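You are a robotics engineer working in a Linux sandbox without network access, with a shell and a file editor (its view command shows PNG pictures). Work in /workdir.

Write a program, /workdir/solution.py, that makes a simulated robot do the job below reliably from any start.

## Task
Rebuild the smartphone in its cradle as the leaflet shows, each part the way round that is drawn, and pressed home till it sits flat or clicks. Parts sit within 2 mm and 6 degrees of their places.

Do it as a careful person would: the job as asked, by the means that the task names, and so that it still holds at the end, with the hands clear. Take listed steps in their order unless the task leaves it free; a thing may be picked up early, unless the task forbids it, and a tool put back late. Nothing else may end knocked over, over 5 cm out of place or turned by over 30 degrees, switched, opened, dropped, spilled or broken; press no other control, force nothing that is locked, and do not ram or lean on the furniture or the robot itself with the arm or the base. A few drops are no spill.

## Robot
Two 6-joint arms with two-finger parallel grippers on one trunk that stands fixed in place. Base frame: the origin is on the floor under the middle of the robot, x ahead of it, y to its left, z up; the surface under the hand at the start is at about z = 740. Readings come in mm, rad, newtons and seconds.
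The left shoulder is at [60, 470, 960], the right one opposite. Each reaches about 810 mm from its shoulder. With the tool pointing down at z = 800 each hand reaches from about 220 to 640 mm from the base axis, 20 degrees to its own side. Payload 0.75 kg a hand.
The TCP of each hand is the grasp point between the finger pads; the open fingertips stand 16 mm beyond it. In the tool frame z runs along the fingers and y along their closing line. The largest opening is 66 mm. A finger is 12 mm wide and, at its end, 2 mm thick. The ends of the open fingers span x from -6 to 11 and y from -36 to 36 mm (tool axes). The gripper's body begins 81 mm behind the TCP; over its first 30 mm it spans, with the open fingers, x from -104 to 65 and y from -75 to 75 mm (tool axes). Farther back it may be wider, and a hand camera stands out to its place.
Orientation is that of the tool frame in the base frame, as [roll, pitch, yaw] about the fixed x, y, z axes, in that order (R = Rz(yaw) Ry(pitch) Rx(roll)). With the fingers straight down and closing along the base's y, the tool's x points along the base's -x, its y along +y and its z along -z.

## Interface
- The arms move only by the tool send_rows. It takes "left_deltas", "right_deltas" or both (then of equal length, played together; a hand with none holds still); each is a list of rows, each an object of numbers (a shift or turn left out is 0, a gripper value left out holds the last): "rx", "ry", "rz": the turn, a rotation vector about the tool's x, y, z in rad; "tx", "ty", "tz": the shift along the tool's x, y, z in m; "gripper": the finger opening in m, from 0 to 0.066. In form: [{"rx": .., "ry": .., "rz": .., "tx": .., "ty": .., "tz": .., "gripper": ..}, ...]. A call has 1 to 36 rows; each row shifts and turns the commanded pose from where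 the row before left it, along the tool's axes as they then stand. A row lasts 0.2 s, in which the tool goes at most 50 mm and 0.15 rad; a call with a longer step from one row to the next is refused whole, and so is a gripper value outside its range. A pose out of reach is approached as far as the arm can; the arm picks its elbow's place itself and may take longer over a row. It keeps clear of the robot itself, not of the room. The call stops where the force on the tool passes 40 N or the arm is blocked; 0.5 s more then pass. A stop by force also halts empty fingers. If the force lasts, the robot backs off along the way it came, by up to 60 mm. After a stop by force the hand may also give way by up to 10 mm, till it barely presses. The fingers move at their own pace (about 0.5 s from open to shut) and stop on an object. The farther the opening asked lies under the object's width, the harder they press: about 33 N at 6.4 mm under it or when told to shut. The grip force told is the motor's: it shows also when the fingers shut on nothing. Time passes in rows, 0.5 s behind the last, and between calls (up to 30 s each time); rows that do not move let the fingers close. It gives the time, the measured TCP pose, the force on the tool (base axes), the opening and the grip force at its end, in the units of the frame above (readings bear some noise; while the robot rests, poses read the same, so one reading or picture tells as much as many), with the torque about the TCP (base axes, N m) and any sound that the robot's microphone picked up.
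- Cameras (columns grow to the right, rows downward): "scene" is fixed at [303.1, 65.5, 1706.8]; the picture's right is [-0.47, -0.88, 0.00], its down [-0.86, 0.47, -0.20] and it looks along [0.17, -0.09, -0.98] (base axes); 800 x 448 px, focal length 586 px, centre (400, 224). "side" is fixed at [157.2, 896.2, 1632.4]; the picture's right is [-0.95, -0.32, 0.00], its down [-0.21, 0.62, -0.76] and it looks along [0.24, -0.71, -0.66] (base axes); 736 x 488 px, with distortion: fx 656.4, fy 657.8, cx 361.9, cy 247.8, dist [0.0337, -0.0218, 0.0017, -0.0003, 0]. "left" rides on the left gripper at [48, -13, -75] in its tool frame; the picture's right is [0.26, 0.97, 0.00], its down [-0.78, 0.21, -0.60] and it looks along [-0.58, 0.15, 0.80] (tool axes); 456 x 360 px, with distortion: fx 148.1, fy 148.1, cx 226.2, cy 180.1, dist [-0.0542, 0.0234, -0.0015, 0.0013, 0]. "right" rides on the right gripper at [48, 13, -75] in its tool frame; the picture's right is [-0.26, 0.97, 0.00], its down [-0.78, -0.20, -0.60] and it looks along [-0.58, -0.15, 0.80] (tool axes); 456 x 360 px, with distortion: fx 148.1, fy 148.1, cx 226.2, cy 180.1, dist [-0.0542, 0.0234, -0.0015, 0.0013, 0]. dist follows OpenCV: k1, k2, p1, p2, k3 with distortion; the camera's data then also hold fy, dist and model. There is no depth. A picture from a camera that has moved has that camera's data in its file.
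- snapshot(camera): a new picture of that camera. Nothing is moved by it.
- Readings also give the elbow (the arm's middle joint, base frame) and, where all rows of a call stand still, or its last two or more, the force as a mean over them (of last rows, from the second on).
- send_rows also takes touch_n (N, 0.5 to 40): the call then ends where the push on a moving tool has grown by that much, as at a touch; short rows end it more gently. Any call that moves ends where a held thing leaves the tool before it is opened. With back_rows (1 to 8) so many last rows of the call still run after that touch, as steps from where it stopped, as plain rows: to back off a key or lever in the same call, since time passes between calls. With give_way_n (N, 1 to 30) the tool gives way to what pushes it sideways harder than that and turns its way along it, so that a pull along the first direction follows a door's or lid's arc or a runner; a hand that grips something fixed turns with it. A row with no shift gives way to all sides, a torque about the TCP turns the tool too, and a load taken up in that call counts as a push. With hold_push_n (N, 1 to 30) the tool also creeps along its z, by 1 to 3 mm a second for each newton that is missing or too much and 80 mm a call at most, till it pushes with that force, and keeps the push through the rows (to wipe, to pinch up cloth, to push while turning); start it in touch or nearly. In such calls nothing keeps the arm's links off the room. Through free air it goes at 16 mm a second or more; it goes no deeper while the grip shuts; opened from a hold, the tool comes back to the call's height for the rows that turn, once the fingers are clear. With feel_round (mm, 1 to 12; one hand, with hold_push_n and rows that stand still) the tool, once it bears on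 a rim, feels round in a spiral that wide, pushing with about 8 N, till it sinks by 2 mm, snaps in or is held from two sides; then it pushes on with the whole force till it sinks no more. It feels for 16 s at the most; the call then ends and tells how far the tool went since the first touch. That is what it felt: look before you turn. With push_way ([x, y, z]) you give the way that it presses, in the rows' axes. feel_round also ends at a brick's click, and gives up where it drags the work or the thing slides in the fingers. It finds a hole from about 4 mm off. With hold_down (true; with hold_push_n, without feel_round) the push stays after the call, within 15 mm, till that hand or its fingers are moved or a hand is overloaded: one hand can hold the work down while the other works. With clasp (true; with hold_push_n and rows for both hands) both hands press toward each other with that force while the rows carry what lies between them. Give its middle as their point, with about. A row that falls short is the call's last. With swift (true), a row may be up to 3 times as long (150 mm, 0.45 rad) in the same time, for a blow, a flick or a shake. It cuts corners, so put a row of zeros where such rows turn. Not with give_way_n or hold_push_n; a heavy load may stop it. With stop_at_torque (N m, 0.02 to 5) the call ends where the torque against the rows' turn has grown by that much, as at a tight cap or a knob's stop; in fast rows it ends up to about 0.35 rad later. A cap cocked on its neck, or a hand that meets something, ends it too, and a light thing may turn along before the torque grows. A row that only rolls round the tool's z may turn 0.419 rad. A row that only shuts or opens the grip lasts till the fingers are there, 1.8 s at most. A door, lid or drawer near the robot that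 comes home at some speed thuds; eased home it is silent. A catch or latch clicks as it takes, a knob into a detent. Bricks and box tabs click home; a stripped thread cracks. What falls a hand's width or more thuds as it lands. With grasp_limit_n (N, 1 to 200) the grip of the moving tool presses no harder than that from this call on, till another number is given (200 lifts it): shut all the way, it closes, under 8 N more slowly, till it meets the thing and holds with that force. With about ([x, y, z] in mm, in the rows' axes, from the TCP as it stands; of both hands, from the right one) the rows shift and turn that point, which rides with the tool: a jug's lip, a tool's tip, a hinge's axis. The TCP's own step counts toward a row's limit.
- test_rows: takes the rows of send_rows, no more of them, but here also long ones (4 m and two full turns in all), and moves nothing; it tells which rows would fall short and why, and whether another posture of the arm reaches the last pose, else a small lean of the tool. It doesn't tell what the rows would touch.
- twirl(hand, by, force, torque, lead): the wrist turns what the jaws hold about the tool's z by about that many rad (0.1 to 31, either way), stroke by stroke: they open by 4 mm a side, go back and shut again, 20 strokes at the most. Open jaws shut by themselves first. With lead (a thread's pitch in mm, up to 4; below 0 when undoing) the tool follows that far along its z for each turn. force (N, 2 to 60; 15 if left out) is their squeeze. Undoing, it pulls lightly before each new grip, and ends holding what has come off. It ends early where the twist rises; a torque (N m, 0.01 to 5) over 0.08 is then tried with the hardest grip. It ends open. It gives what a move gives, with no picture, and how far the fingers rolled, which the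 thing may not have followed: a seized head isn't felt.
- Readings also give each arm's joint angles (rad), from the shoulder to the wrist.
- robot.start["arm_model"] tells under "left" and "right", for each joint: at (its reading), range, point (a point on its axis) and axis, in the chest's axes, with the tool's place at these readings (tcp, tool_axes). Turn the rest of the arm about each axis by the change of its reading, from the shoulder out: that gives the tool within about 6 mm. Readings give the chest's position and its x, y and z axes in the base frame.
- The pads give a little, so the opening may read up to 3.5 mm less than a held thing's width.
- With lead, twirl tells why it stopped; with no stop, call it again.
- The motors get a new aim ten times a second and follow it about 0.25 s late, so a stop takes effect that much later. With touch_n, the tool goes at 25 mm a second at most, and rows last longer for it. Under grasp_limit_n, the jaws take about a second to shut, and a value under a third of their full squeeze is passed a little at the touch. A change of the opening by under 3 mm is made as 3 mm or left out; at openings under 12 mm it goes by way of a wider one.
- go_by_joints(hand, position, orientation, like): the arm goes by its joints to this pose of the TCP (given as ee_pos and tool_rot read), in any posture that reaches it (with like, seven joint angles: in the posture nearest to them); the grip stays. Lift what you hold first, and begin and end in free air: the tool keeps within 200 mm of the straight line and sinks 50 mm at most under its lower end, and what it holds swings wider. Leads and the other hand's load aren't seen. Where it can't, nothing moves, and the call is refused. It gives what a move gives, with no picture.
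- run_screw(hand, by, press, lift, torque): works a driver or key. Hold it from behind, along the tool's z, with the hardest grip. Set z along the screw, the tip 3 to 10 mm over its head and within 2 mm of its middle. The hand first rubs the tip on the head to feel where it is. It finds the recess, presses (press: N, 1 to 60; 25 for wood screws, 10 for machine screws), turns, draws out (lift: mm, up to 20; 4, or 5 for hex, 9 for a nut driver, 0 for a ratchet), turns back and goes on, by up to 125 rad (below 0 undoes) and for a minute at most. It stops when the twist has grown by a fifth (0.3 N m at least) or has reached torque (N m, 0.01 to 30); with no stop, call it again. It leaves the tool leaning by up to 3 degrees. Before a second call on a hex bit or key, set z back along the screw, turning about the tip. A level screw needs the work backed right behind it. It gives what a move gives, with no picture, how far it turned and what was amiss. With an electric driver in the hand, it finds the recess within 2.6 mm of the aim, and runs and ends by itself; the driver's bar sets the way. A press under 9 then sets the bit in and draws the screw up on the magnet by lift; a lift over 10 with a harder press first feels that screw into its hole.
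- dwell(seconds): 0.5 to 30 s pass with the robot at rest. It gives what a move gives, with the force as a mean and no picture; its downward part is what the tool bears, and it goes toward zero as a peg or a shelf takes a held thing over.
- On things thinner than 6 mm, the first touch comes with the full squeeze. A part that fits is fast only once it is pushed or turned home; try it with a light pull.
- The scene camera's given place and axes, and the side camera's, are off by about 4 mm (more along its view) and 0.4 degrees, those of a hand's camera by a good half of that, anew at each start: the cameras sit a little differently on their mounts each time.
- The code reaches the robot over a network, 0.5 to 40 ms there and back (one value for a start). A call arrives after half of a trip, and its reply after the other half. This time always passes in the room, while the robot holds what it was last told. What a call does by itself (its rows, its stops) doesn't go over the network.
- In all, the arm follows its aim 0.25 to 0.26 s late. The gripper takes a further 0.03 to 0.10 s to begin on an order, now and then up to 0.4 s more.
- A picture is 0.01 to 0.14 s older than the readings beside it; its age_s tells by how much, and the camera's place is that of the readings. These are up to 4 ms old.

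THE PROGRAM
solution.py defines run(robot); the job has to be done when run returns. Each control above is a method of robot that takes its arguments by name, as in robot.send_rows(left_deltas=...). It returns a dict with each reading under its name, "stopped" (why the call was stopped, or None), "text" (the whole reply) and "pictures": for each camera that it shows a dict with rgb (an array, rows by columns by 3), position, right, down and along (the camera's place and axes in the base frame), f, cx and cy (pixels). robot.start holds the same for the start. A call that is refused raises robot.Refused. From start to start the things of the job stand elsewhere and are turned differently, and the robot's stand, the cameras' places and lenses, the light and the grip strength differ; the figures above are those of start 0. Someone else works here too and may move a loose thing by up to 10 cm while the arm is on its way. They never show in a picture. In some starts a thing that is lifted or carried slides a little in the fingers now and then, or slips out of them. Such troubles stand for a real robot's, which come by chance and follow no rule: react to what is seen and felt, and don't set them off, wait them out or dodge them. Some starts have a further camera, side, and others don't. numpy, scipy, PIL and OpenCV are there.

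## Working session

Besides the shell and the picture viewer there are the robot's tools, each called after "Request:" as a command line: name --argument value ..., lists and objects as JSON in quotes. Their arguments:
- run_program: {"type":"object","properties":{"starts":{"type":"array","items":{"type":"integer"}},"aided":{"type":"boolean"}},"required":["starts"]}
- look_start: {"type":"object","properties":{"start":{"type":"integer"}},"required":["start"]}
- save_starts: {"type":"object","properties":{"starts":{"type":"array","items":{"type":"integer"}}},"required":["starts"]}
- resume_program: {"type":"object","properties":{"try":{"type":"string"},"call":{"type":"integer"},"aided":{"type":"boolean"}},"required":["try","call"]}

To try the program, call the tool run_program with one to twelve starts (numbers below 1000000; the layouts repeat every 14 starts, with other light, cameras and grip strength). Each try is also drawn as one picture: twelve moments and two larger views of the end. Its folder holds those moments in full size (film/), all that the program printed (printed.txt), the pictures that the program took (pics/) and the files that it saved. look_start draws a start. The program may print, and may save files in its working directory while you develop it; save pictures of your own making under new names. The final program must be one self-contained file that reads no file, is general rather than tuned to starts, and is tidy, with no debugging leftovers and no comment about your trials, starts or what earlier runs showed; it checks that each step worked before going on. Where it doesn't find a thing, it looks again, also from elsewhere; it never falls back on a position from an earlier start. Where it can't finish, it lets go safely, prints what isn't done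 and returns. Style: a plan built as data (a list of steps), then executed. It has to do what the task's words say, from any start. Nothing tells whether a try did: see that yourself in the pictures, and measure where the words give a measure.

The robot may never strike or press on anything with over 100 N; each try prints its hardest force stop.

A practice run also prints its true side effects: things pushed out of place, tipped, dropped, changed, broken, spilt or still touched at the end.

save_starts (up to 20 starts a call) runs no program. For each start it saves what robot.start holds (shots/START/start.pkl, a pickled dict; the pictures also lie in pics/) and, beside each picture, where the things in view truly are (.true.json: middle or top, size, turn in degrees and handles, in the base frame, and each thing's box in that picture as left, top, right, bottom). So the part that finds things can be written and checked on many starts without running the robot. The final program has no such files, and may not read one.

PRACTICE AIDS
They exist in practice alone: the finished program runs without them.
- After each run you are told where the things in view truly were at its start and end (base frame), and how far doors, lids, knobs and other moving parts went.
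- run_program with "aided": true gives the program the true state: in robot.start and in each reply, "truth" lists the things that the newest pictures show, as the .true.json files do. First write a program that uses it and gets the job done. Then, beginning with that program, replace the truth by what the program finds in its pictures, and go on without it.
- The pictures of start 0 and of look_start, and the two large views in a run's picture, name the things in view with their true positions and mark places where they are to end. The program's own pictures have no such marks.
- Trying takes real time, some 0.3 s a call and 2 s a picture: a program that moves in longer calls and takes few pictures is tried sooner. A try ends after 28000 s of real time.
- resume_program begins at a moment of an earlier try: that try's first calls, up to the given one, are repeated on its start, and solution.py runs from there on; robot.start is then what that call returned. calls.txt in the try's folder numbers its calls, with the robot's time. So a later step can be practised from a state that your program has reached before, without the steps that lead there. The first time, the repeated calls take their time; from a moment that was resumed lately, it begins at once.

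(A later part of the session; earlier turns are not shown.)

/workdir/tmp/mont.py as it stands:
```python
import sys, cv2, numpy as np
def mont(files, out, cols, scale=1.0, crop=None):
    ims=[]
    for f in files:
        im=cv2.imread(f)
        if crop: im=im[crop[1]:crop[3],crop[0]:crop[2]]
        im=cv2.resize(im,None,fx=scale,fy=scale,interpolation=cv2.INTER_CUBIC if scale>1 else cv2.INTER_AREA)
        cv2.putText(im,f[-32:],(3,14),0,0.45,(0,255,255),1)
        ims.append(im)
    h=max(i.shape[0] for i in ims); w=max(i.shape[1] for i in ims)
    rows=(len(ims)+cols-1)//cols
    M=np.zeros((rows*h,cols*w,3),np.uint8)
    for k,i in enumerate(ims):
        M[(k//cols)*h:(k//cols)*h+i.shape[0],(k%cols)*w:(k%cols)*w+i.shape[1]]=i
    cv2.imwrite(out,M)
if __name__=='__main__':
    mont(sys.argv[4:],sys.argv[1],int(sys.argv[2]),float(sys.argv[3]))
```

View /workdir/tmp/a.png

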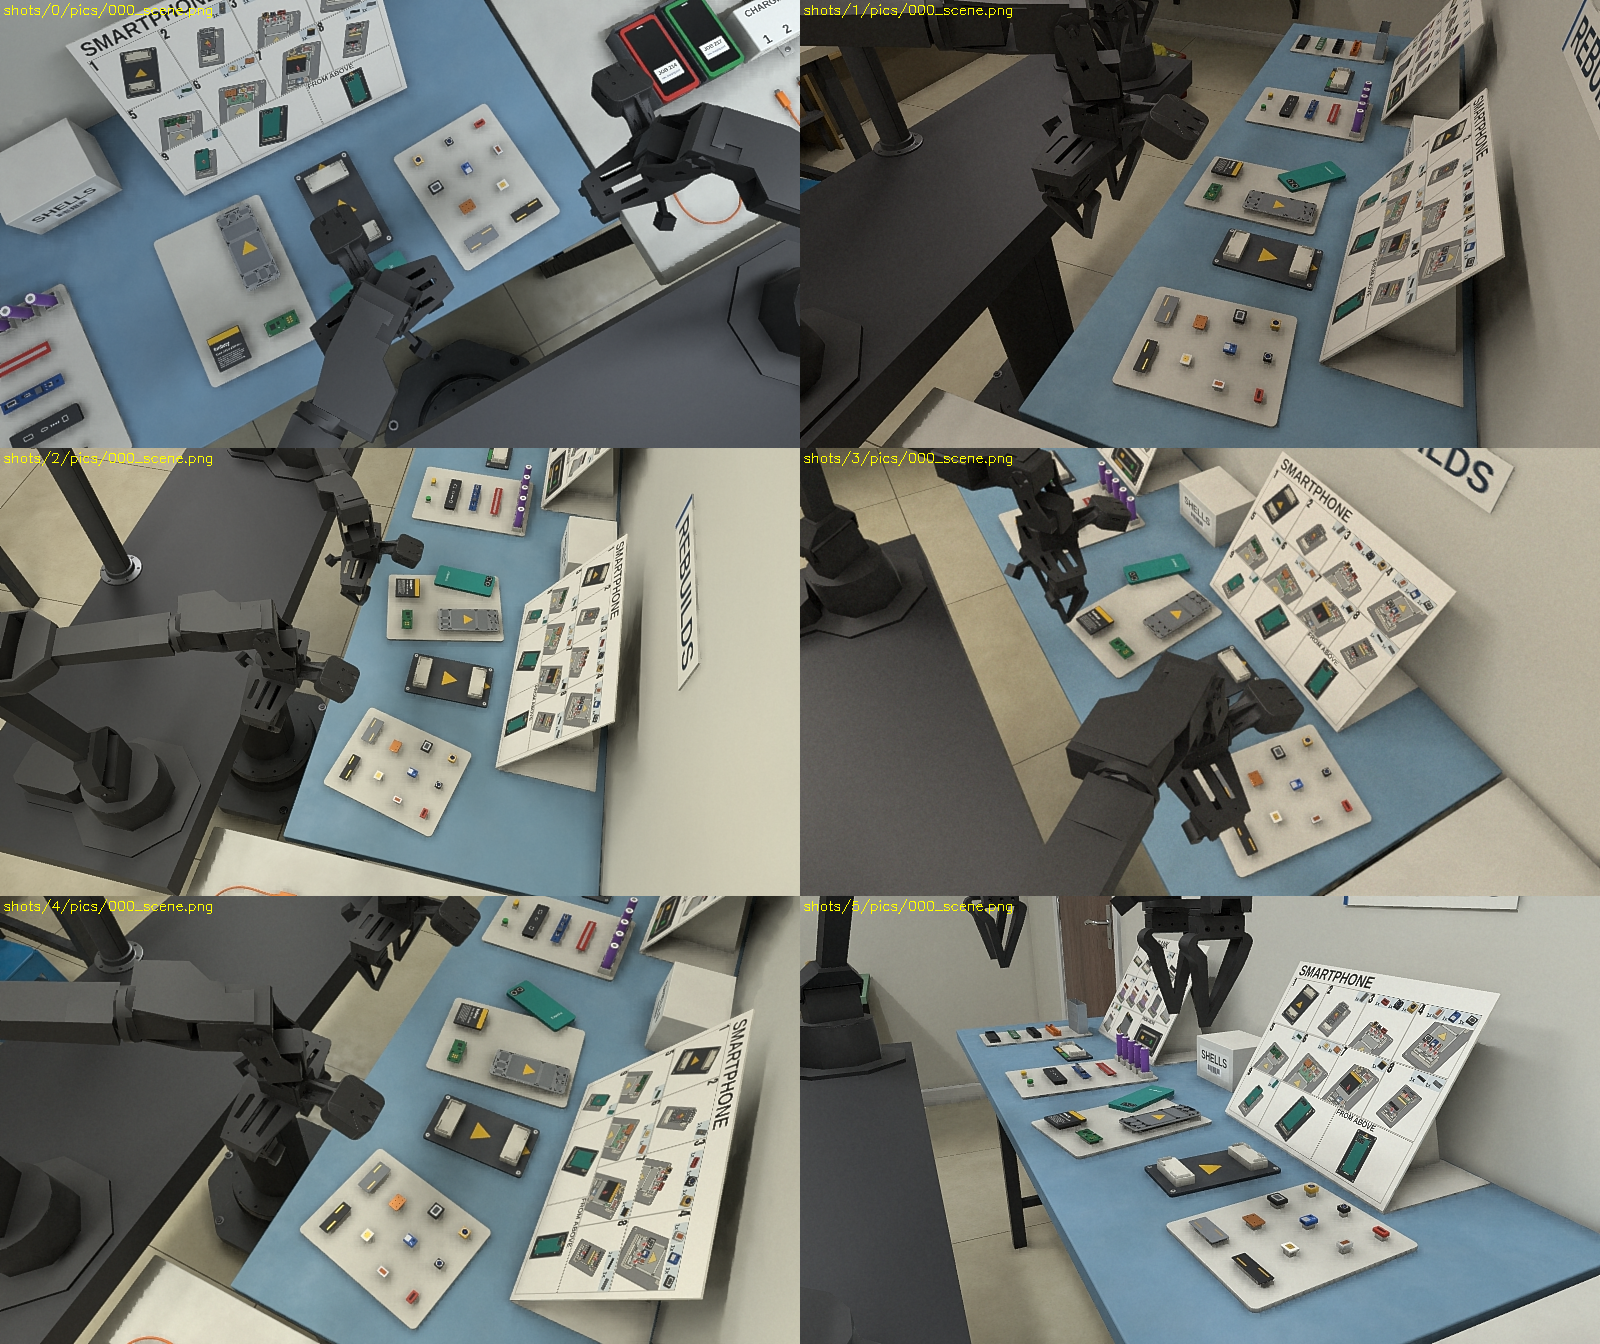

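View /workdir/tmp/b.png

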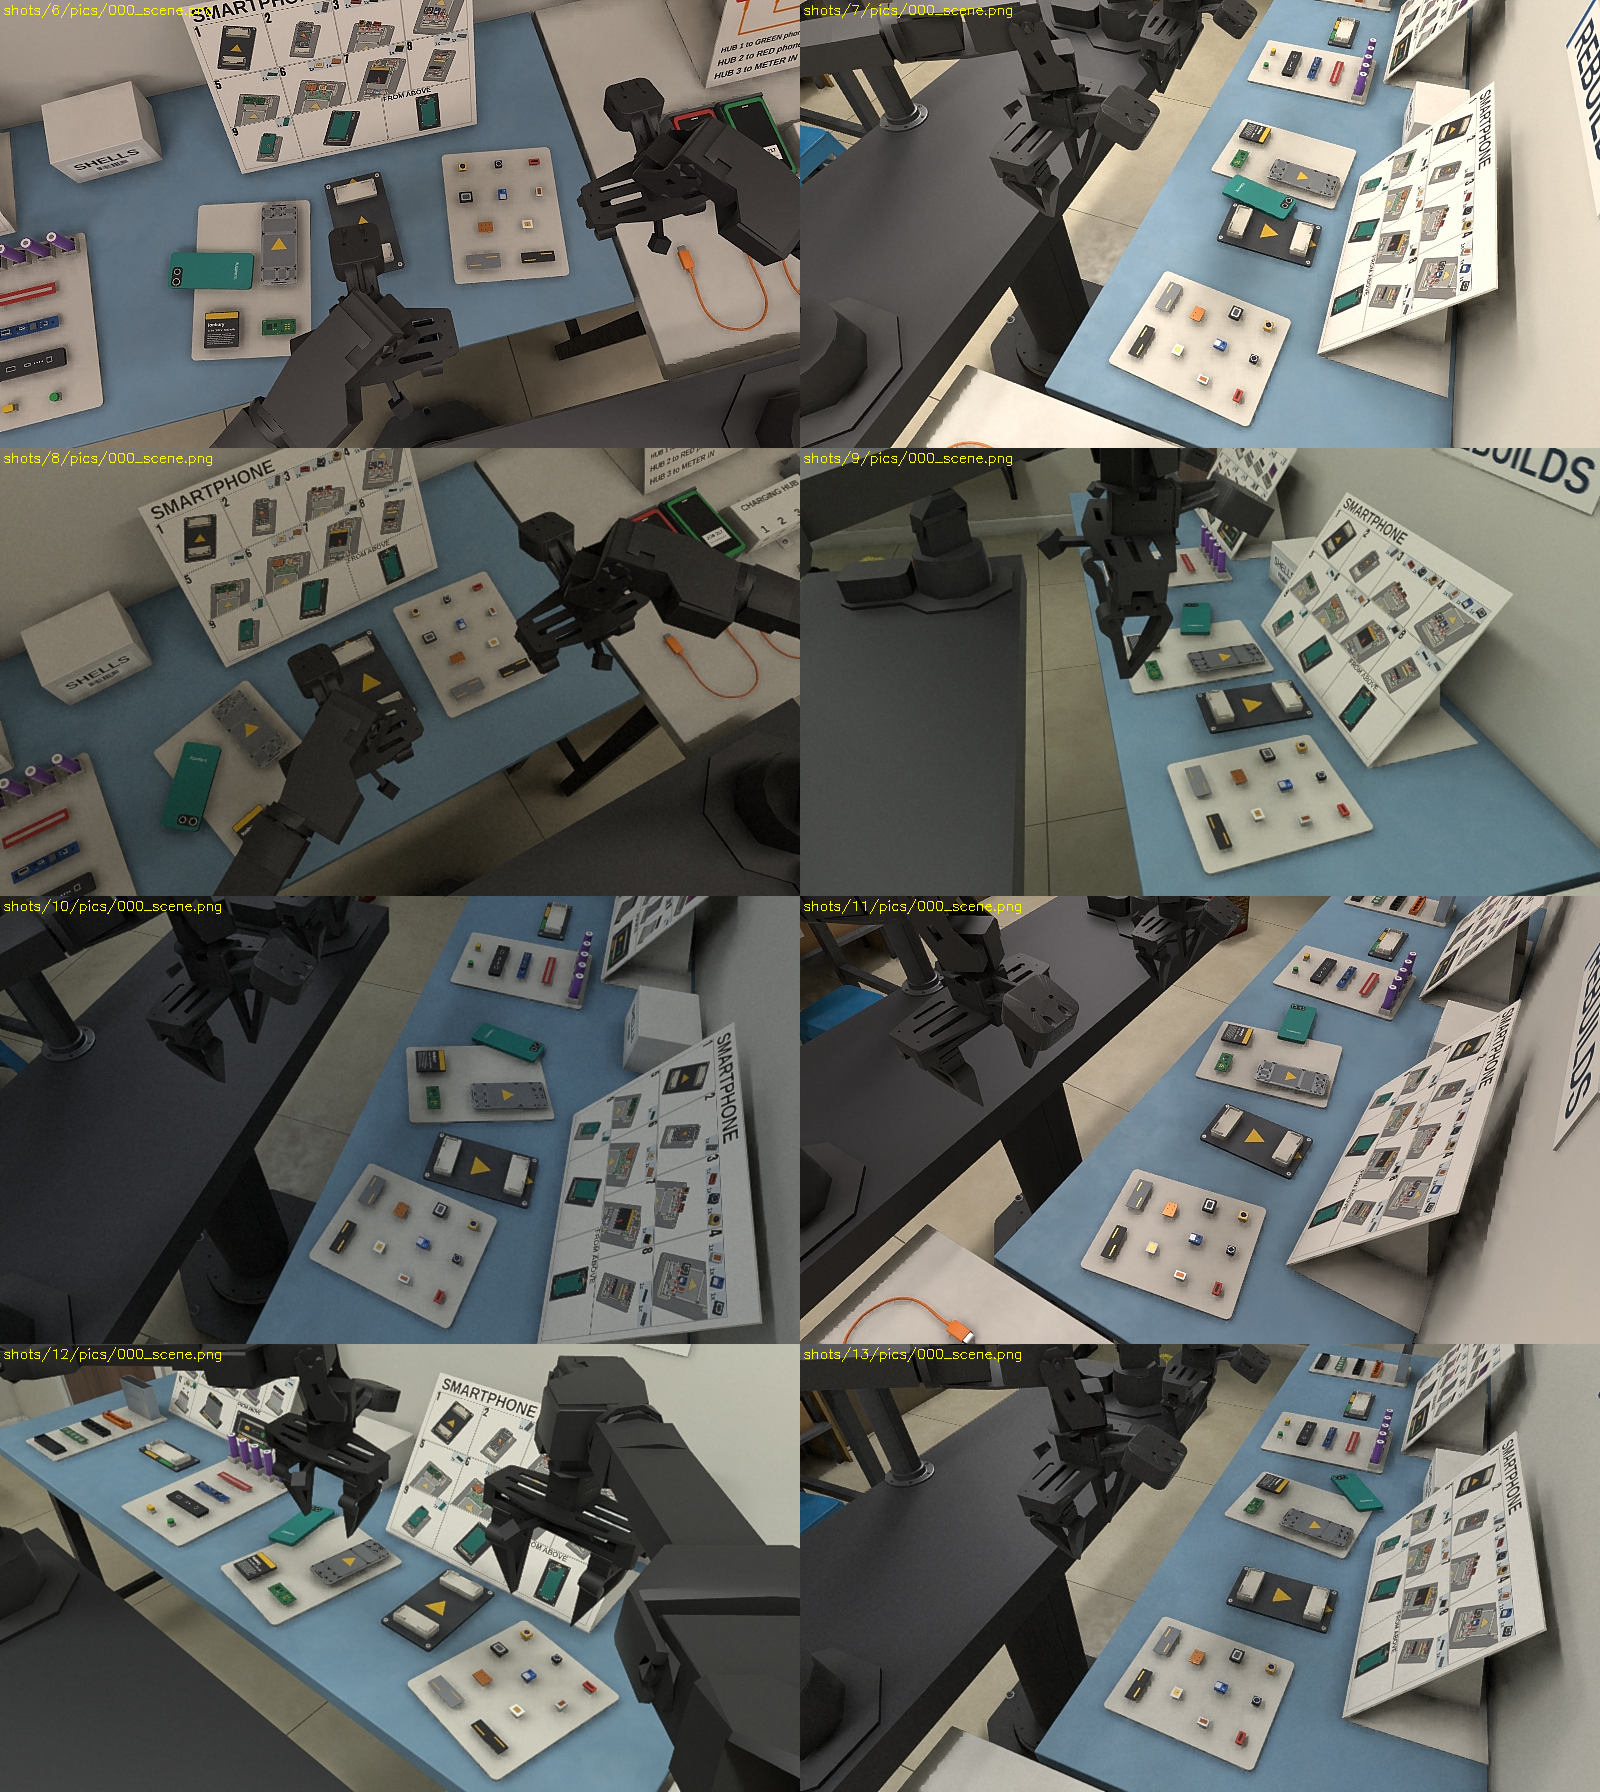

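View /workdir/tmp/c.png

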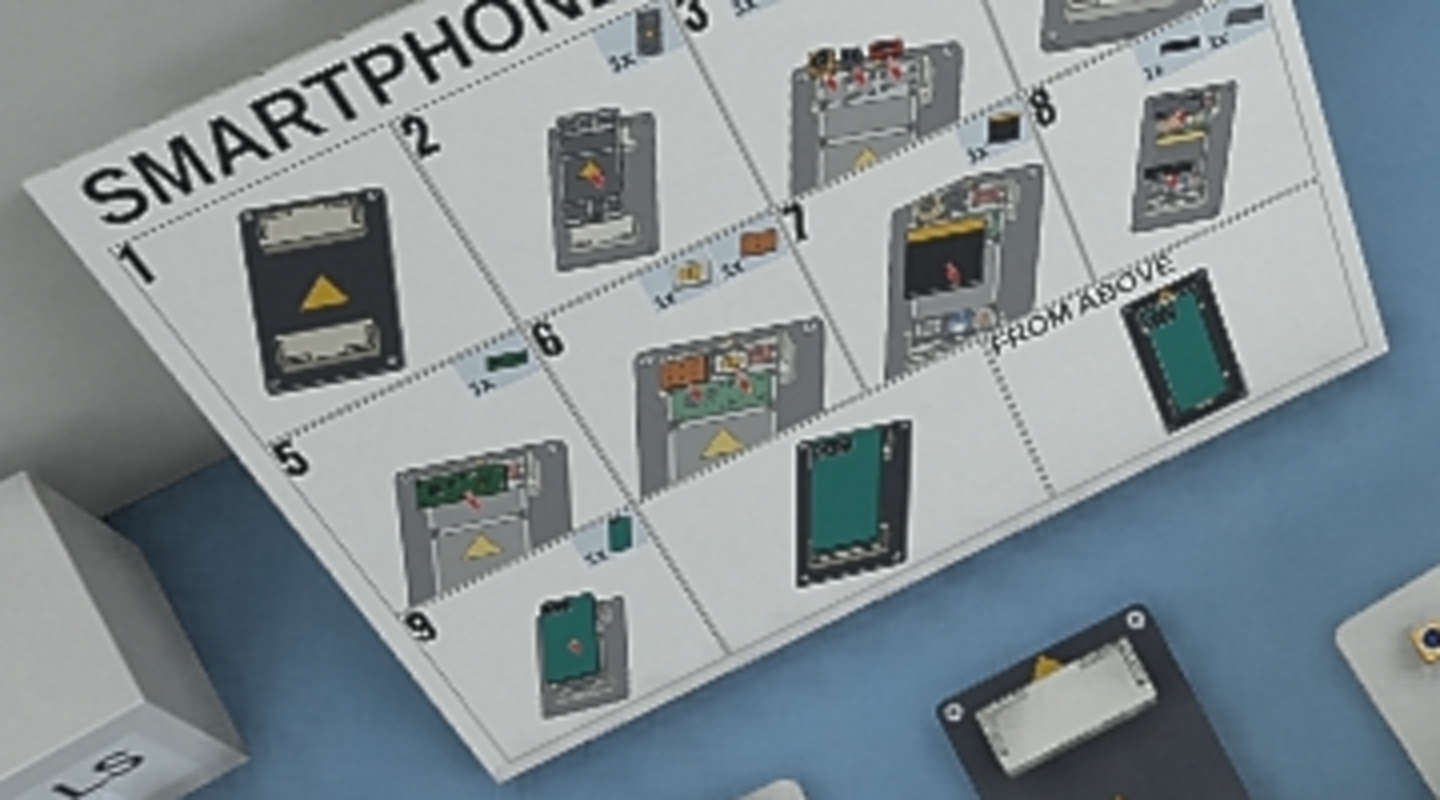

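```bash
cd /workdir; python3 - <<'E'
import json,glob,pickle
for s in range(20):
    T={}
    for f in glob.glob(f'shots/{s}/pics/*.true.json'):
        for t in json.load(open(f))['things']:
            T[t['name']]=t
    d=pickle.load(open(f'shots/{s}/start.pkl','rb'))
    print('---',s, d['left_ee_pos'], d['right_ee_pos'], d['chest position'], list(d['pictures']), {k:(v['rgb'].shape[:2],v['f']) for k,v in d['pictures'].items()})
    for n in T:
        t=T[n]
        if s in (0,1) or n in ('screen frame','back cover','module mat','main board') or n not in ['screen frame','earpiece','loudspeaker','vibration unit','main board','flat battery pack','main camera','wide camera','charging socket block','chip shield','card reader','board cover','speaker cover','back cover','module mat']:
            print('   ',n,t['centre'],t['size'],t['yaw'],t['tilt'],t['foot_top_z'],{k:v for k,v in t.items() if k not in('name','centre','size','yaw','tilt','foot_top_z','box')})
E
```

```text
--- 0 [345.6, 71.6, 998.5] [332.9, -252.4, 1026.7] [0.2, -0.1, 959.9] ['scene', 'right', 'left', 'side'] {'scene': ((448, 800), 585.5), 'right': ((360, 456), 148.1), 'left': ((360, 456), 148.1), 'side': ((488, 736), 656.4)}
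    screen frame [553.0, 212.0, 756.0] [60.0, 136.0, 7.0] -92.0 0 [753.0, 760.0] {}
    earpiece [559.0, -226.0, 755.0] [18.0, 10.0, 5.0] -86.0 0 [753.0, 758.0] {}
    loudspeaker [496.0, -106.0, 756.0] [22.0, 18.0, 5.0] -86.0 0 [753.0, 758.0] {}
    vibration unit [504.0, -230.0, 756.0] [11.0, 16.0, 5.0] -86.0 0 [753.0, 758.0] {}
    main board [416.0, 217.0, 755.0] [53.0, 24.0, 4.0] -92.0 0 [753.0, 757.0] {}
    flat battery pack [420.0, 307.0, 756.0] [53.0, 56.0, 5.0] -92.0 0 [753.0, 758.0] {}
    main camera [551.0, -103.0, 756.0] [14.0, 14.0, 7.0] -86.0 0 [753.0, 760.0] {}
    wide camera [555.0, -164.0, 756.0] [12.0, 12.0, 6.0] -86.0 0 [753.0, 759.0] {}
    charging socket block [500.0, -168.0, 756.0] [14.0, 18.0, 5.0] -86.0 0 [753.0, 758.0] {}
    chip shield [443.0, -137.0, 754.0] [24.0, 18.0, 3.0] -86.0 0 [753.0, 756.0] {}
    card reader [447.0, -207.0, 754.0] [17.0, 14.0, 3.0] -86.0 0 [753.0, 756.0] {}
    board cover [385.0, -131.0, 754.0] [55.0, 24.0, 2.0] -86.0 0 [753.0, 754.0] {}
    speaker cover [391.0, -220.0, 754.0] [55.0, 18.0, 2.0] -86.0 0 [753.0, 754.0] {}
    back cover [400.0, 62.0, 744.0] [60.0, 136.0, 9.0] 5.0 0 [740.0, 749.0] {}
    module mat [470.0, -170.0, 746.0] [190.0, 230.0, 13.0] -86.0 0 [740.0, 753.0] {}
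    wide plug [354.0, -458.0, 744.0] [17.0, 9.0, 39.0] -90.0 90 [740.0, 749.0] {}
--- 1 [277.0, 85.8, 1068.0] [409.9, -242.3, 1024.0] [-0.1, 0.1, 960.1] ['scene', 'right', 'left', 'side'] {'scene': ((448, 800), 515.2), 'right': ((360, 456), 148.1), 'left': ((360, 456), 148.1), 'side': ((488, 736), 510.0)}
    screen frame [525.0, 181.0, 756.0] [60.0, 136.0, 7.0] -90.0 0 [753.0, 760.0] {}
    earpiece [600.0, -229.0, 755.0] [18.0, 10.0, 5.0] -86.0 0 [753.0, 758.0] {}
    loudspeaker [536.0, -109.0, 756.0] [22.0, 18.0, 5.0] -86.0 0 [753.0, 758.0] {}
    vibration unit [545.0, -233.0, 756.0] [11.0, 16.0, 5.0] -86.0 0 [753.0, 758.0] {}
    main board [388.0, 181.0, 755.0] [53.0, 24.0, 4.0] -90.0 0 [753.0, 757.0] {}
    flat battery pack [388.0, 271.0, 756.0] [53.0, 56.0, 5.0] -90.0 0 [753.0, 758.0] {}
    main camera [591.0, -105.0, 756.0] [14.0, 14.0, 7.0] -86.0 0 [753.0, 760.0] {}
    wide camera [595.0, -167.0, 756.0] [12.0, 12.0, 6.0] -86.0 0 [753.0, 759.0] {}
    charging socket block [540.0, -171.0, 756.0] [14.0, 18.0, 5.0] -86.0 0 [753.0, 758.0] {}
    chip shield [483.0, -140.0, 754.0] [24.0, 18.0, 3.0] -86.0 0 [753.0, 756.0] {}
    card reader [488.0, -210.0, 754.0] [17.0, 14.0, 3.0] -86.0 0 [753.0, 756.0] {}
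    board cover [425.0, -134.0, 754.0] [55.0, 24.0, 2.0] -86.0 0 [753.0, 754.0] {}
    speaker cover [432.0, -224.0, 754.0] [55.0, 18.0, 2.0] -86.0 0 [753.0, 754.0] {}
    back cover [562.0, 311.0, 750.0] [60.0, 136.0, 9.0] 135.0 0 [746.0, 755.0] {}
    module mat [510.0, -173.0, 746.0] [190.0, 230.0, 13.0] -86.0 0 [740.0, 753.0] {}
    wide plug [354.0, -458.0, 744.0] [17.0, 9.0, 39.0] -90.0 90 [740.0, 749.0] {}
--- 2 [352.0, -11.7, 950.1] [325.6, -360.5, 1065.9] [0.2, 0.0, 959.9] ['scene', 'right', 'left', 'side'] {'scene': ((448, 800), 615.4), 'right': ((360, 456), 148.1), 'left': ((360, 456), 148.1), 'side': ((488, 736), 555.6)}
    screen frame [552.0, 103.0, 756.0] [60.0, 136.0, 7.0] -78.0 0 [753.0, 760.0] {}
    main board [418.0, 75.0, 755.0] [53.0, 24.0, 4.0] -78.0 0 [753.0, 757.0] {}
    back cover [525.0, 219.0, 750.0] [60.0, 136.0, 9.0] -93.0 0 [746.0, 755.0] {}
    wide parts mat [492.0, 136.0, 746.0] [190.0, 260.0, 13.0] -78.0 0 [740.0, 753.0] {}
    module mat [481.0, -278.0, 746.0] [190.0, 230.0, 13.0] -104.0 0 [740.0, 753.0] {}
--- 3 [334.1, 114.3, 994.1] [335.8, -248.2, 1017.9] [0.0, -0.1, 959.8] ['scene', 'right', 'left', 'side'] {'scene': ((448, 800), 549.7), 'right': ((360, 456), 148.1), 'left': ((360, 456), 148.1), 'side': ((488, 736), 656.4)}
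    screen frame [570.0, 210.0, 756.0] [60.0, 136.0, 7.0] -80.0 0 [753.0, 760.0] {}
    main board [435.0, 186.0, 755.0] [53.0, 24.0, 4.0] -80.0 0 [753.0, 757.0] {}
    back cover [595.0, 354.0, 748.0] [60.0, 136.0, 9.0] 80.0 6 [740.0, 755.0] {}
    wide parts mat [510.0, 245.0, 746.0] [190.0, 260.0, 13.0] -80.0 0 [740.0, 753.0] {}
    module mat [527.0, -205.0, 746.0] [190.0, 230.0, 13.0] -97.0 0 [740.0, 753.0] {}
--- 4 [351.8, 29.2, 1005.7] [371.0, -256.6, 1001.1] [-0.1, 0.1, 960.0] ['scene', 'right', 'left', 'side'] {'scene': ((448, 800), 552.8), 'right': ((360, 456), 148.1), 'left': ((360, 456), 148.1), 'side': ((488, 736), 559.8)}
    screen frame [570.0, 149.0, 756.0] [60.0, 136.0, 7.0] -84.0 0 [753.0, 760.0] {}
    main board [434.0, 136.0, 755.0] [53.0, 24.0, 4.0] -84.0 0 [753.0, 757.0] {}
    back cover [534.0, 320.0, 748.0] [60.0, 136.0, 9.0] 64.0 4 [740.0, 756.0] {}
    module mat [486.0, -224.0, 746.0] [190.0, 230.0, 13.0] -104.0 0 [740.0, 753.0] {}
    wide parts mat [514.0, 189.0, 746.0] [190.0, 260.0, 13.0] -84.0 0 [740.0, 753.0] {}
--- 5 [287.6, 28.9, 1061.7] [395.8, -299.6, 1034.9] [-0.0, 0.0, 960.2] ['scene', 'right', 'left', 'side'] {'scene': ((448, 800), 615.4), 'right': ((360, 456), 148.1), 'left': ((360, 456), 148.1), 'side': ((488, 736), 542.3)}
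    screen frame [545.0, 153.0, 756.0] [60.0, 136.0, 7.0] -80.0 0 [753.0, 760.0] {}
    main board [410.0, 129.0, 755.0] [53.0, 24.0, 4.0] -80.0 0 [753.0, 757.0] {}
    back cover [559.0, 280.0, 750.0] [60.0, 136.0, 9.0] 121.0 0 [746.0, 755.0] {}
    module mat [536.0, -259.0, 746.0] [190.0, 230.0, 13.0] -86.0 0 [740.0, 753.0] {}
    wide plug [354.0, -558.0, 744.0] [17.0, 9.0, 39.0] -90.0 90 [740.0, 749.0] {}
--- 6 [283.7, 58.3, 1073.2] [378.5, -254.9, 1055.0] [-0.1, -0.0, 960.0] ['scene', 'right', 'left', 'side'] {'scene': ((448, 800), 615.4), 'right': ((360, 456), 148.1), 'left': ((360, 456), 148.1), 'side': ((488, 736), 574.1)}
    screen frame [540.0, 188.0, 756.0] [60.0, 136.0, 7.0] -101.0 0 [753.0, 760.0] {}
    main board [405.0, 215.0, 755.0] [53.0, 24.0, 4.0] -101.0 0 [753.0, 757.0] {}
    back cover [523.0, 305.0, 750.0] [60.0, 136.0, 9.0] -15.0 0 [746.0, 755.0] {}
    module mat [501.0, -190.0, 746.0] [190.0, 230.0, 13.0] -100.0 0 [740.0, 753.0] {}
    wide plug [354.0, -458.0, 744.0] [17.0, 9.0, 39.0] -90.0 90 [740.0, 749.0] {}
--- 7 [348.6, 53.7, 1027.6] [342.9, -239.0, 1059.5] [0.1, 0.0, 960.0] ['scene', 'right', 'left', 'side'] {'scene': ((448, 800), 514.9), 'right': ((360, 456), 148.1), 'left': ((360, 456), 148.1), 'side': ((488, 736), 508.4)}
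    screen frame [565.0, 200.0, 756.0] [60.0, 136.0, 7.0] -94.0 0 [753.0, 760.0] {}
    main board [429.0, 211.0, 755.0] [53.0, 24.0, 4.0] -94.0 0 [753.0, 757.0] {}
    back cover [496.0, 121.0, 750.0] [60.0, 136.0, 9.0] -102.0 0 [746.0, 755.0] {}
    module mat [500.0, -205.0, 746.0] [190.0, 230.0, 13.0] -95.0 0 [740.0, 753.0] {}
    wide parts mat [517.0, 249.0, 746.0] [190.0, 260.0, 13.0] -94.0 0 [740.0, 753.0] {}
--- 8 [348.7, 52.9, 1004.9] [346.9, -233.0, 1058.2] [0.0, 0.0, 960.1] ['scene', 'right', 'left', 'side'] {'scene': ((448, 800), 615.4), 'right': ((360, 456), 148.1), 'left': ((360, 456), 148.1), 'side': ((488, 736), 647.4)}
    screen frame [553.0, 155.0, 756.0] [60.0, 136.0, 7.0] -75.0 0 [753.0, 760.0] {}
    main board [421.0, 120.0, 755.0] [53.0, 24.0, 4.0] -75.0 0 [753.0, 757.0] {}
    back cover [510.0, 272.0, 750.0] [60.0, 136.0, 9.0] 53.0 0 [746.0, 755.0] {}
    wide parts mat [491.0, 186.0, 746.0] [190.0, 260.0, 13.0] -75.0 0 [740.0, 753.0] {}
    module mat [526.0, -244.0, 746.0] [190.0, 230.0, 13.0] -93.0 0 [740.0, 753.0] {}
--- 9 [372.9, 186.8, 1012.6] [312.1, -165.8, 1068.9] [-0.1, -0.0, 959.8] ['scene', 'right', 'left', 'side'] {'scene': ((448, 800), 547.8), 'right': ((360, 456), 148.1), 'left': ((360, 456), 148.1), 'side': ((488, 736), 631.6)}
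    screen frame [531.0, 227.0, 756.0] [60.0, 136.0, 7.0] -88.0 0 [753.0, 760.0] {}
    main board [394.0, 222.0, 755.0] [53.0, 24.0, 4.0] -88.0 0 [753.0, 757.0] {}
    back cover [514.0, 391.0, 749.0] [60.0, 136.0, 9.0] -15.0 4 [740.0, 758.0] {}
    wide parts mat [477.0, 270.0, 746.0] [190.0, 260.0, 13.0] -88.0 0 [740.0, 753.0] {}
    module mat [491.0, -96.0, 746.0] [190.0, 230.0, 13.0] -87.0 0 [740.0, 753.0] {}
--- 10 [266.0, 115.2, 1076.4] [260.8, -124.9, 1082.1] [-0.0, 0.0, 960.0] ['scene', 'right', 'left', 'side'] {'scene': ((448, 800), 535.7), 'right': ((360, 456), 148.1), 'left': ((360, 456), 148.1), 'side': ((488, 736), 604.3)}
    screen frame [550.0, 207.0, 756.0] [60.0, 136.0, 7.0] -69.0 0 [753.0, 760.0] {}
    main board [421.0, 159.0, 755.0] [53.0, 24.0, 4.0] -69.0 0 [753.0, 757.0] {}
    back cover [519.0, 349.0, 750.0] [60.0, 136.0, 9.0] -104.0 5 [740.0, 760.0] {}
    module mat [460.0, -115.0, 746.0] [190.0, 230.0, 13.0] -98.0 0 [740.0, 753.0] {}
    wide parts mat [485.0, 231.0, 746.0] [190.0, 260.0, 13.0] -69.0 0 [740.0, 753.0] {}
--- 11 [335.5, 109.8, 982.6] [383.6, -286.6, 1081.3] [-0.0, -0.0, 959.8] ['scene', 'right', 'left', 'side'] {'scene': ((448, 800), 530.6), 'right': ((360, 456), 148.1), 'left': ((360, 456), 148.1), 'side': ((488, 736), 656.4)}
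    screen frame [533.0, 211.0, 756.0] [60.0, 136.0, 7.0] -79.0 0 [753.0, 760.0] {}
    main board [398.0, 185.0, 755.0] [53.0, 24.0, 4.0] -79.0 0 [753.0, 757.0] {}
    back cover [471.0, 386.0, 748.0] [60.0, 136.0, 9.0] 10.0 3 [740.0, 756.0] {}
    wide parts mat [473.0, 245.0, 746.0] [190.0, 260.0, 13.0] -79.0 0 [740.0, 753.0] {}
    module mat [523.0, -191.0, 746.0] [190.0, 230.0, 13.0] -80.0 0 [740.0, 753.0] {}
--- 12 [344.9, 75.4, 1009.4] [362.1, -208.1, 1033.1] [-0.1, 0.1, 960.0] ['scene', 'right', 'left', 'side'] {'scene': ((448, 800), 615.4), 'right': ((360, 456), 148.1), 'left': ((360, 456), 148.1), 'side': ((488, 736), 656.4)}
    screen frame [522.0, 227.0, 756.0] [60.0, 136.0, 7.0] -100.0 0 [753.0, 760.0] {}
    main board [387.0, 252.0, 755.0] [53.0, 24.0, 4.0] -100.0 0 [753.0, 757.0] {}
    back cover [548.0, 382.0, 749.0] [60.0, 136.0, 9.0] -79.0 5 [740.0, 758.0] {}
    module mat [470.0, -139.0, 746.0] [190.0, 230.0, 13.0] -104.0 0 [740.0, 753.0] {}
    wide parts mat [479.0, 281.0, 746.0] [190.0, 260.0, 13.0] -100.0 0 [740.0, 753.0] {}
--- 13 [335.8, 109.0, 996.7] [359.1, -213.8, 1030.4] [-0.1, 0.0, 960.0] ['scene', 'right', 'left', 'side'] {'scene': ((448, 800), 518.9), 'right': ((360, 456), 148.1), 'left': ((360, 456), 148.1), 'side': ((488, 736), 656.4)}
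    screen frame [551.0, 245.0, 756.0] [60.0, 136.0, 7.0] -99.0 0 [753.0, 760.0] {}
    main board [415.0, 266.0, 755.0] [53.0, 24.0, 4.0] -99.0 0 [753.0, 757.0] {}
    back cover [602.0, 405.0, 748.0] [60.0, 136.0, 9.0] 37.0 4 [740.0, 757.0] {}
    module mat [477.0, -172.0, 746.0] [190.0, 230.0, 13.0] -93.0 0 [740.0, 753.0] {}
    wide parts mat [506.0, 297.0, 746.0] [190.0, 260.0, 13.0] -99.0 0 [740.0, 753.0] {}
--- 14 [283.5, 58.7, 1072.9] [370.1, -193.6, 1015.9] [-0.1, -0.0, 960.0] ['scene', 'right', 'left', 'side'] {'scene': ((448, 800), 615.4), 'right': ((360, 456), 148.1), 'left': ((360, 456), 148.1), 'side': ((488, 736), 508.9)}
    screen frame [553.0, 212.0, 756.0] [60.0, 136.0, 7.0] -92.0 0 [753.0, 760.0] {}
    main board [416.0, 217.0, 755.0] [53.0, 24.0, 4.0] -92.0 0 [753.0, 757.0] {}
    back cover [399.0, 62.0, 744.0] [60.0, 136.0, 9.0] 5.0 0 [740.0, 749.0] {}
    module mat [470.0, -170.0, 746.0] [190.0, 230.0, 13.0] -86.0 0 [740.0, 753.0] {}
    wide plug [355.0, -458.0, 744.0] [17.0, 9.0, 39.0] -90.0 90 [740.0, 749.0] {}
--- 15 [336.2, 110.7, 1007.5] [316.6, -156.7, 1049.3] [0.0, 0.1, 959.9] ['scene', 'right', 'left', 'side'] {'scene': ((448, 800), 553.3), 'right': ((360, 456), 148.1), 'left': ((360, 456), 148.1), 'side': ((488, 736), 656.4)}
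    screen frame [525.0, 181.0, 756.0] [60.0, 136.0, 7.0] -90.0 0 [753.0, 760.0] {}
    main board [388.0, 181.0, 755.0] [53.0, 24.0, 4.0] -90.0 0 [753.0, 757.0] {}
    back cover [562.0, 311.0, 750.0] [60.0, 136.0, 9.0] 135.0 0 [746.0, 755.0] {}
    wide parts mat [473.0, 226.0, 746.0] [190.0, 260.0, 13.0] -90.0 0 [740.0, 753.0] {}
    module mat [510.0, -173.0, 746.0] [190.0, 230.0, 13.0] -86.0 0 [740.0, 753.0] {}
--- 16 [350.9, 33.2, 950.9] [454.1, -370.3, 1020.1] [0.1, 0.0, 960.1] ['scene', 'right', 'left', 'side'] {'scene': ((448, 800), 532.7), 'right': ((360, 456), 148.1), 'left': ((360, 456), 148.1), 'side': ((488, 736), 656.4)}
    screen frame [552.0, 103.0, 756.0] [60.0, 136.0, 7.0] -78.0 0 [753.0, 760.0] {}
    main board [418.0, 75.0, 755.0] [53.0, 24.0, 4.0] -78.0 0 [753.0, 757.0] {}
    back cover [525.0, 219.0, 750.0] [60.0, 136.0, 9.0] -93.0 0 [746.0, 755.0] {}
    wide parts mat [492.0, 136.0, 746.0] [190.0, 260.0, 13.0] -78.0 0 [740.0, 753.0] {}
    module mat [481.0, -278.0, 746.0] [190.0, 230.0, 13.0] -104.0 0 [740.0, 753.0] {}
--- 17 [280.5, 69.9, 1053.9] [381.5, -248.2, 1004.4] [-0.1, -0.0, 960.1] ['scene', 'right', 'left', 'side'] {'scene': ((448, 800), 538.5), 'right': ((360, 456), 148.1), 'left': ((360, 456), 148.1), 'side': ((488, 736), 656.4)}
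    screen frame [570.0, 210.0, 756.0] [60.0, 136.0, 7.0] -80.0 0 [753.0, 760.0] {}
    main board [435.0, 186.0, 755.0] [53.0, 24.0, 4.0] -80.0 0 [753.0, 757.0] {}
    back cover [595.0, 354.0, 748.0] [60.0, 136.0, 9.0] 80.0 6 [740.0, 755.0] {}
    module mat [527.0, -205.0, 746.0] [190.0, 230.0, 13.0] -97.0 0 [740.0, 753.0] {}
    wide plug [354.0, -458.0, 744.0] [17.0, 9.0, 39.0] -90.0 90 [740.0, 749.0] {}
--- 18 [351.0, 37.5, 993.1] [348.6, -230.0, 996.9] [0.0, -0.1, 959.9] ['scene', 'right', 'left', 'side'] {'scene': ((448, 800), 567.5), 'right': ((360, 456), 148.1), 'left': ((360, 456), 148.1), 'side': ((488, 736), 545.5)}
    screen frame [570.0, 149.0, 756.0] [60.0, 136.0, 7.0] -84.0 0 [753.0, 760.0] {}
    main board [434.0, 136.0, 755.0] [53.0, 24.0, 4.0] -84.0 0 [753.0, 757.0] {}
    back cover [534.0, 320.0, 748.0] [60.0, 136.0, 9.0] 64.0 4 [740.0, 756.0] {}
    module mat [486.0, -224.0, 746.0] [190.0, 230.0, 13.0] -104.0 0 [740.0, 753.0] {}
    wide parts mat [514.0, 189.0, 746.0] [190.0, 260.0, 13.0] -84.0 0 [740.0, 753.0] {}
--- 19 [351.1, 23.8, 979.7] [468.8, -327.5, 982.0] [0.0, -0.0, 960.2] ['scene', 'right', 'left', 'side'] {'scene': ((448, 800), 615.4), 'right': ((360, 456), 148.1), 'left': ((360, 456), 148.1), 'side': ((488, 736), 508.7)}
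    screen frame [545.0, 153.0, 756.0] [60.0, 136.0, 7.0] -80.0 0 [753.0, 760.0] {}
    main board [410.0, 129.0, 755.0] [53.0, 24.0, 4.0] -80.0 0 [753.0, 757.0] {}
    back cover [559.0, 280.0, 750.0] [60.0, 136.0, 9.0] 121.0 0 [746.0, 755.0] {}
    module mat [536.0, -259.0, 746.0] [190.0, 230.0, 13.0] -86.0 0 [740.0, 753.0] {}
    wide parts mat [485.0, 188.0, 746.0] [190.0, 260.0, 13.0] -80.0 0 [740.0, 753.0] {}
```

Request:
look_start --start 5

```text
time_s: 0.0
left_ee_pos: [287.6, 28.9, 1061.7]
left_tool_rot: [3.121, -0.012, 3.136]
left_wrist_force: [-0.2, -0.7, -0.2]
left_wrist_torque: [0.02, 0.01, -0.04]
left_grip_width: 66.0
left_grasp_force: 0.0
left_joint angles: [1.094, 0.569, 0.0, 0.73, 0.002, 1.868, 1.089]
left_elbow: [157.1, 282.1, 1181.1]
right_ee_pos: [395.8, -299.6, 1034.9]
right_tool_rot: [-3.133, -0.017, -3.14]
right_wrist_force: [0.2, -0.2, 0.2]
right_wrist_torque: [-0.01, 0.0, 0.02]
right_grip_width: 66.0
right_grasp_force: 0.1
right_joint angles: [0.469, 0.073, 0.0, 1.566, 0.0, 1.522, 0.466]
right_elbow: [133.1, -432.8, 1254.9]
chest position: [-0.0, 0.0, 960.2]
chest axes: [[1.0, 0.0, 0.0], [0.0, 1.0, 0.0], [0.0, 0.0, 1.0]]
pictures: runs/002_start5/pics/000_scene.png, runs/002_start5/pics/000_right.png, runs/002_start5/pics/000_left.png, runs/002_start5/pics/000_side.png
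```

View /workdir/runs/002_start5/pics/000_scene.png

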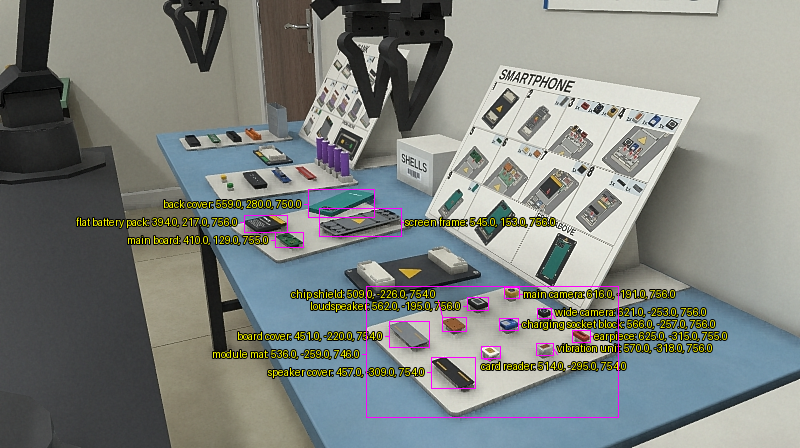

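```bash
cd /workdir; ls -R runs; python3 - <<'E'
import cv2
im=cv2.imread('shots/5/pics/000_scene.png')
cv2.imwrite('tmp/c.png',cv2.resize(im[50:430,220:720],None,fx=3,fy=3,interpolation=cv2.INTER_CUBIC))
E
python3 tmp/mont.py tmp/b.png 2 1 shots/{1,2,3,4,5,6}/pics/000_side.png
```

```text
runs:
002_start5

runs/002_start5:
pics

runs/002_start5/pics:
000_left.json
000_left.png
000_right.json
000_right.png
000_scene.json
000_scene.png
000_side.json
000_side.png
```

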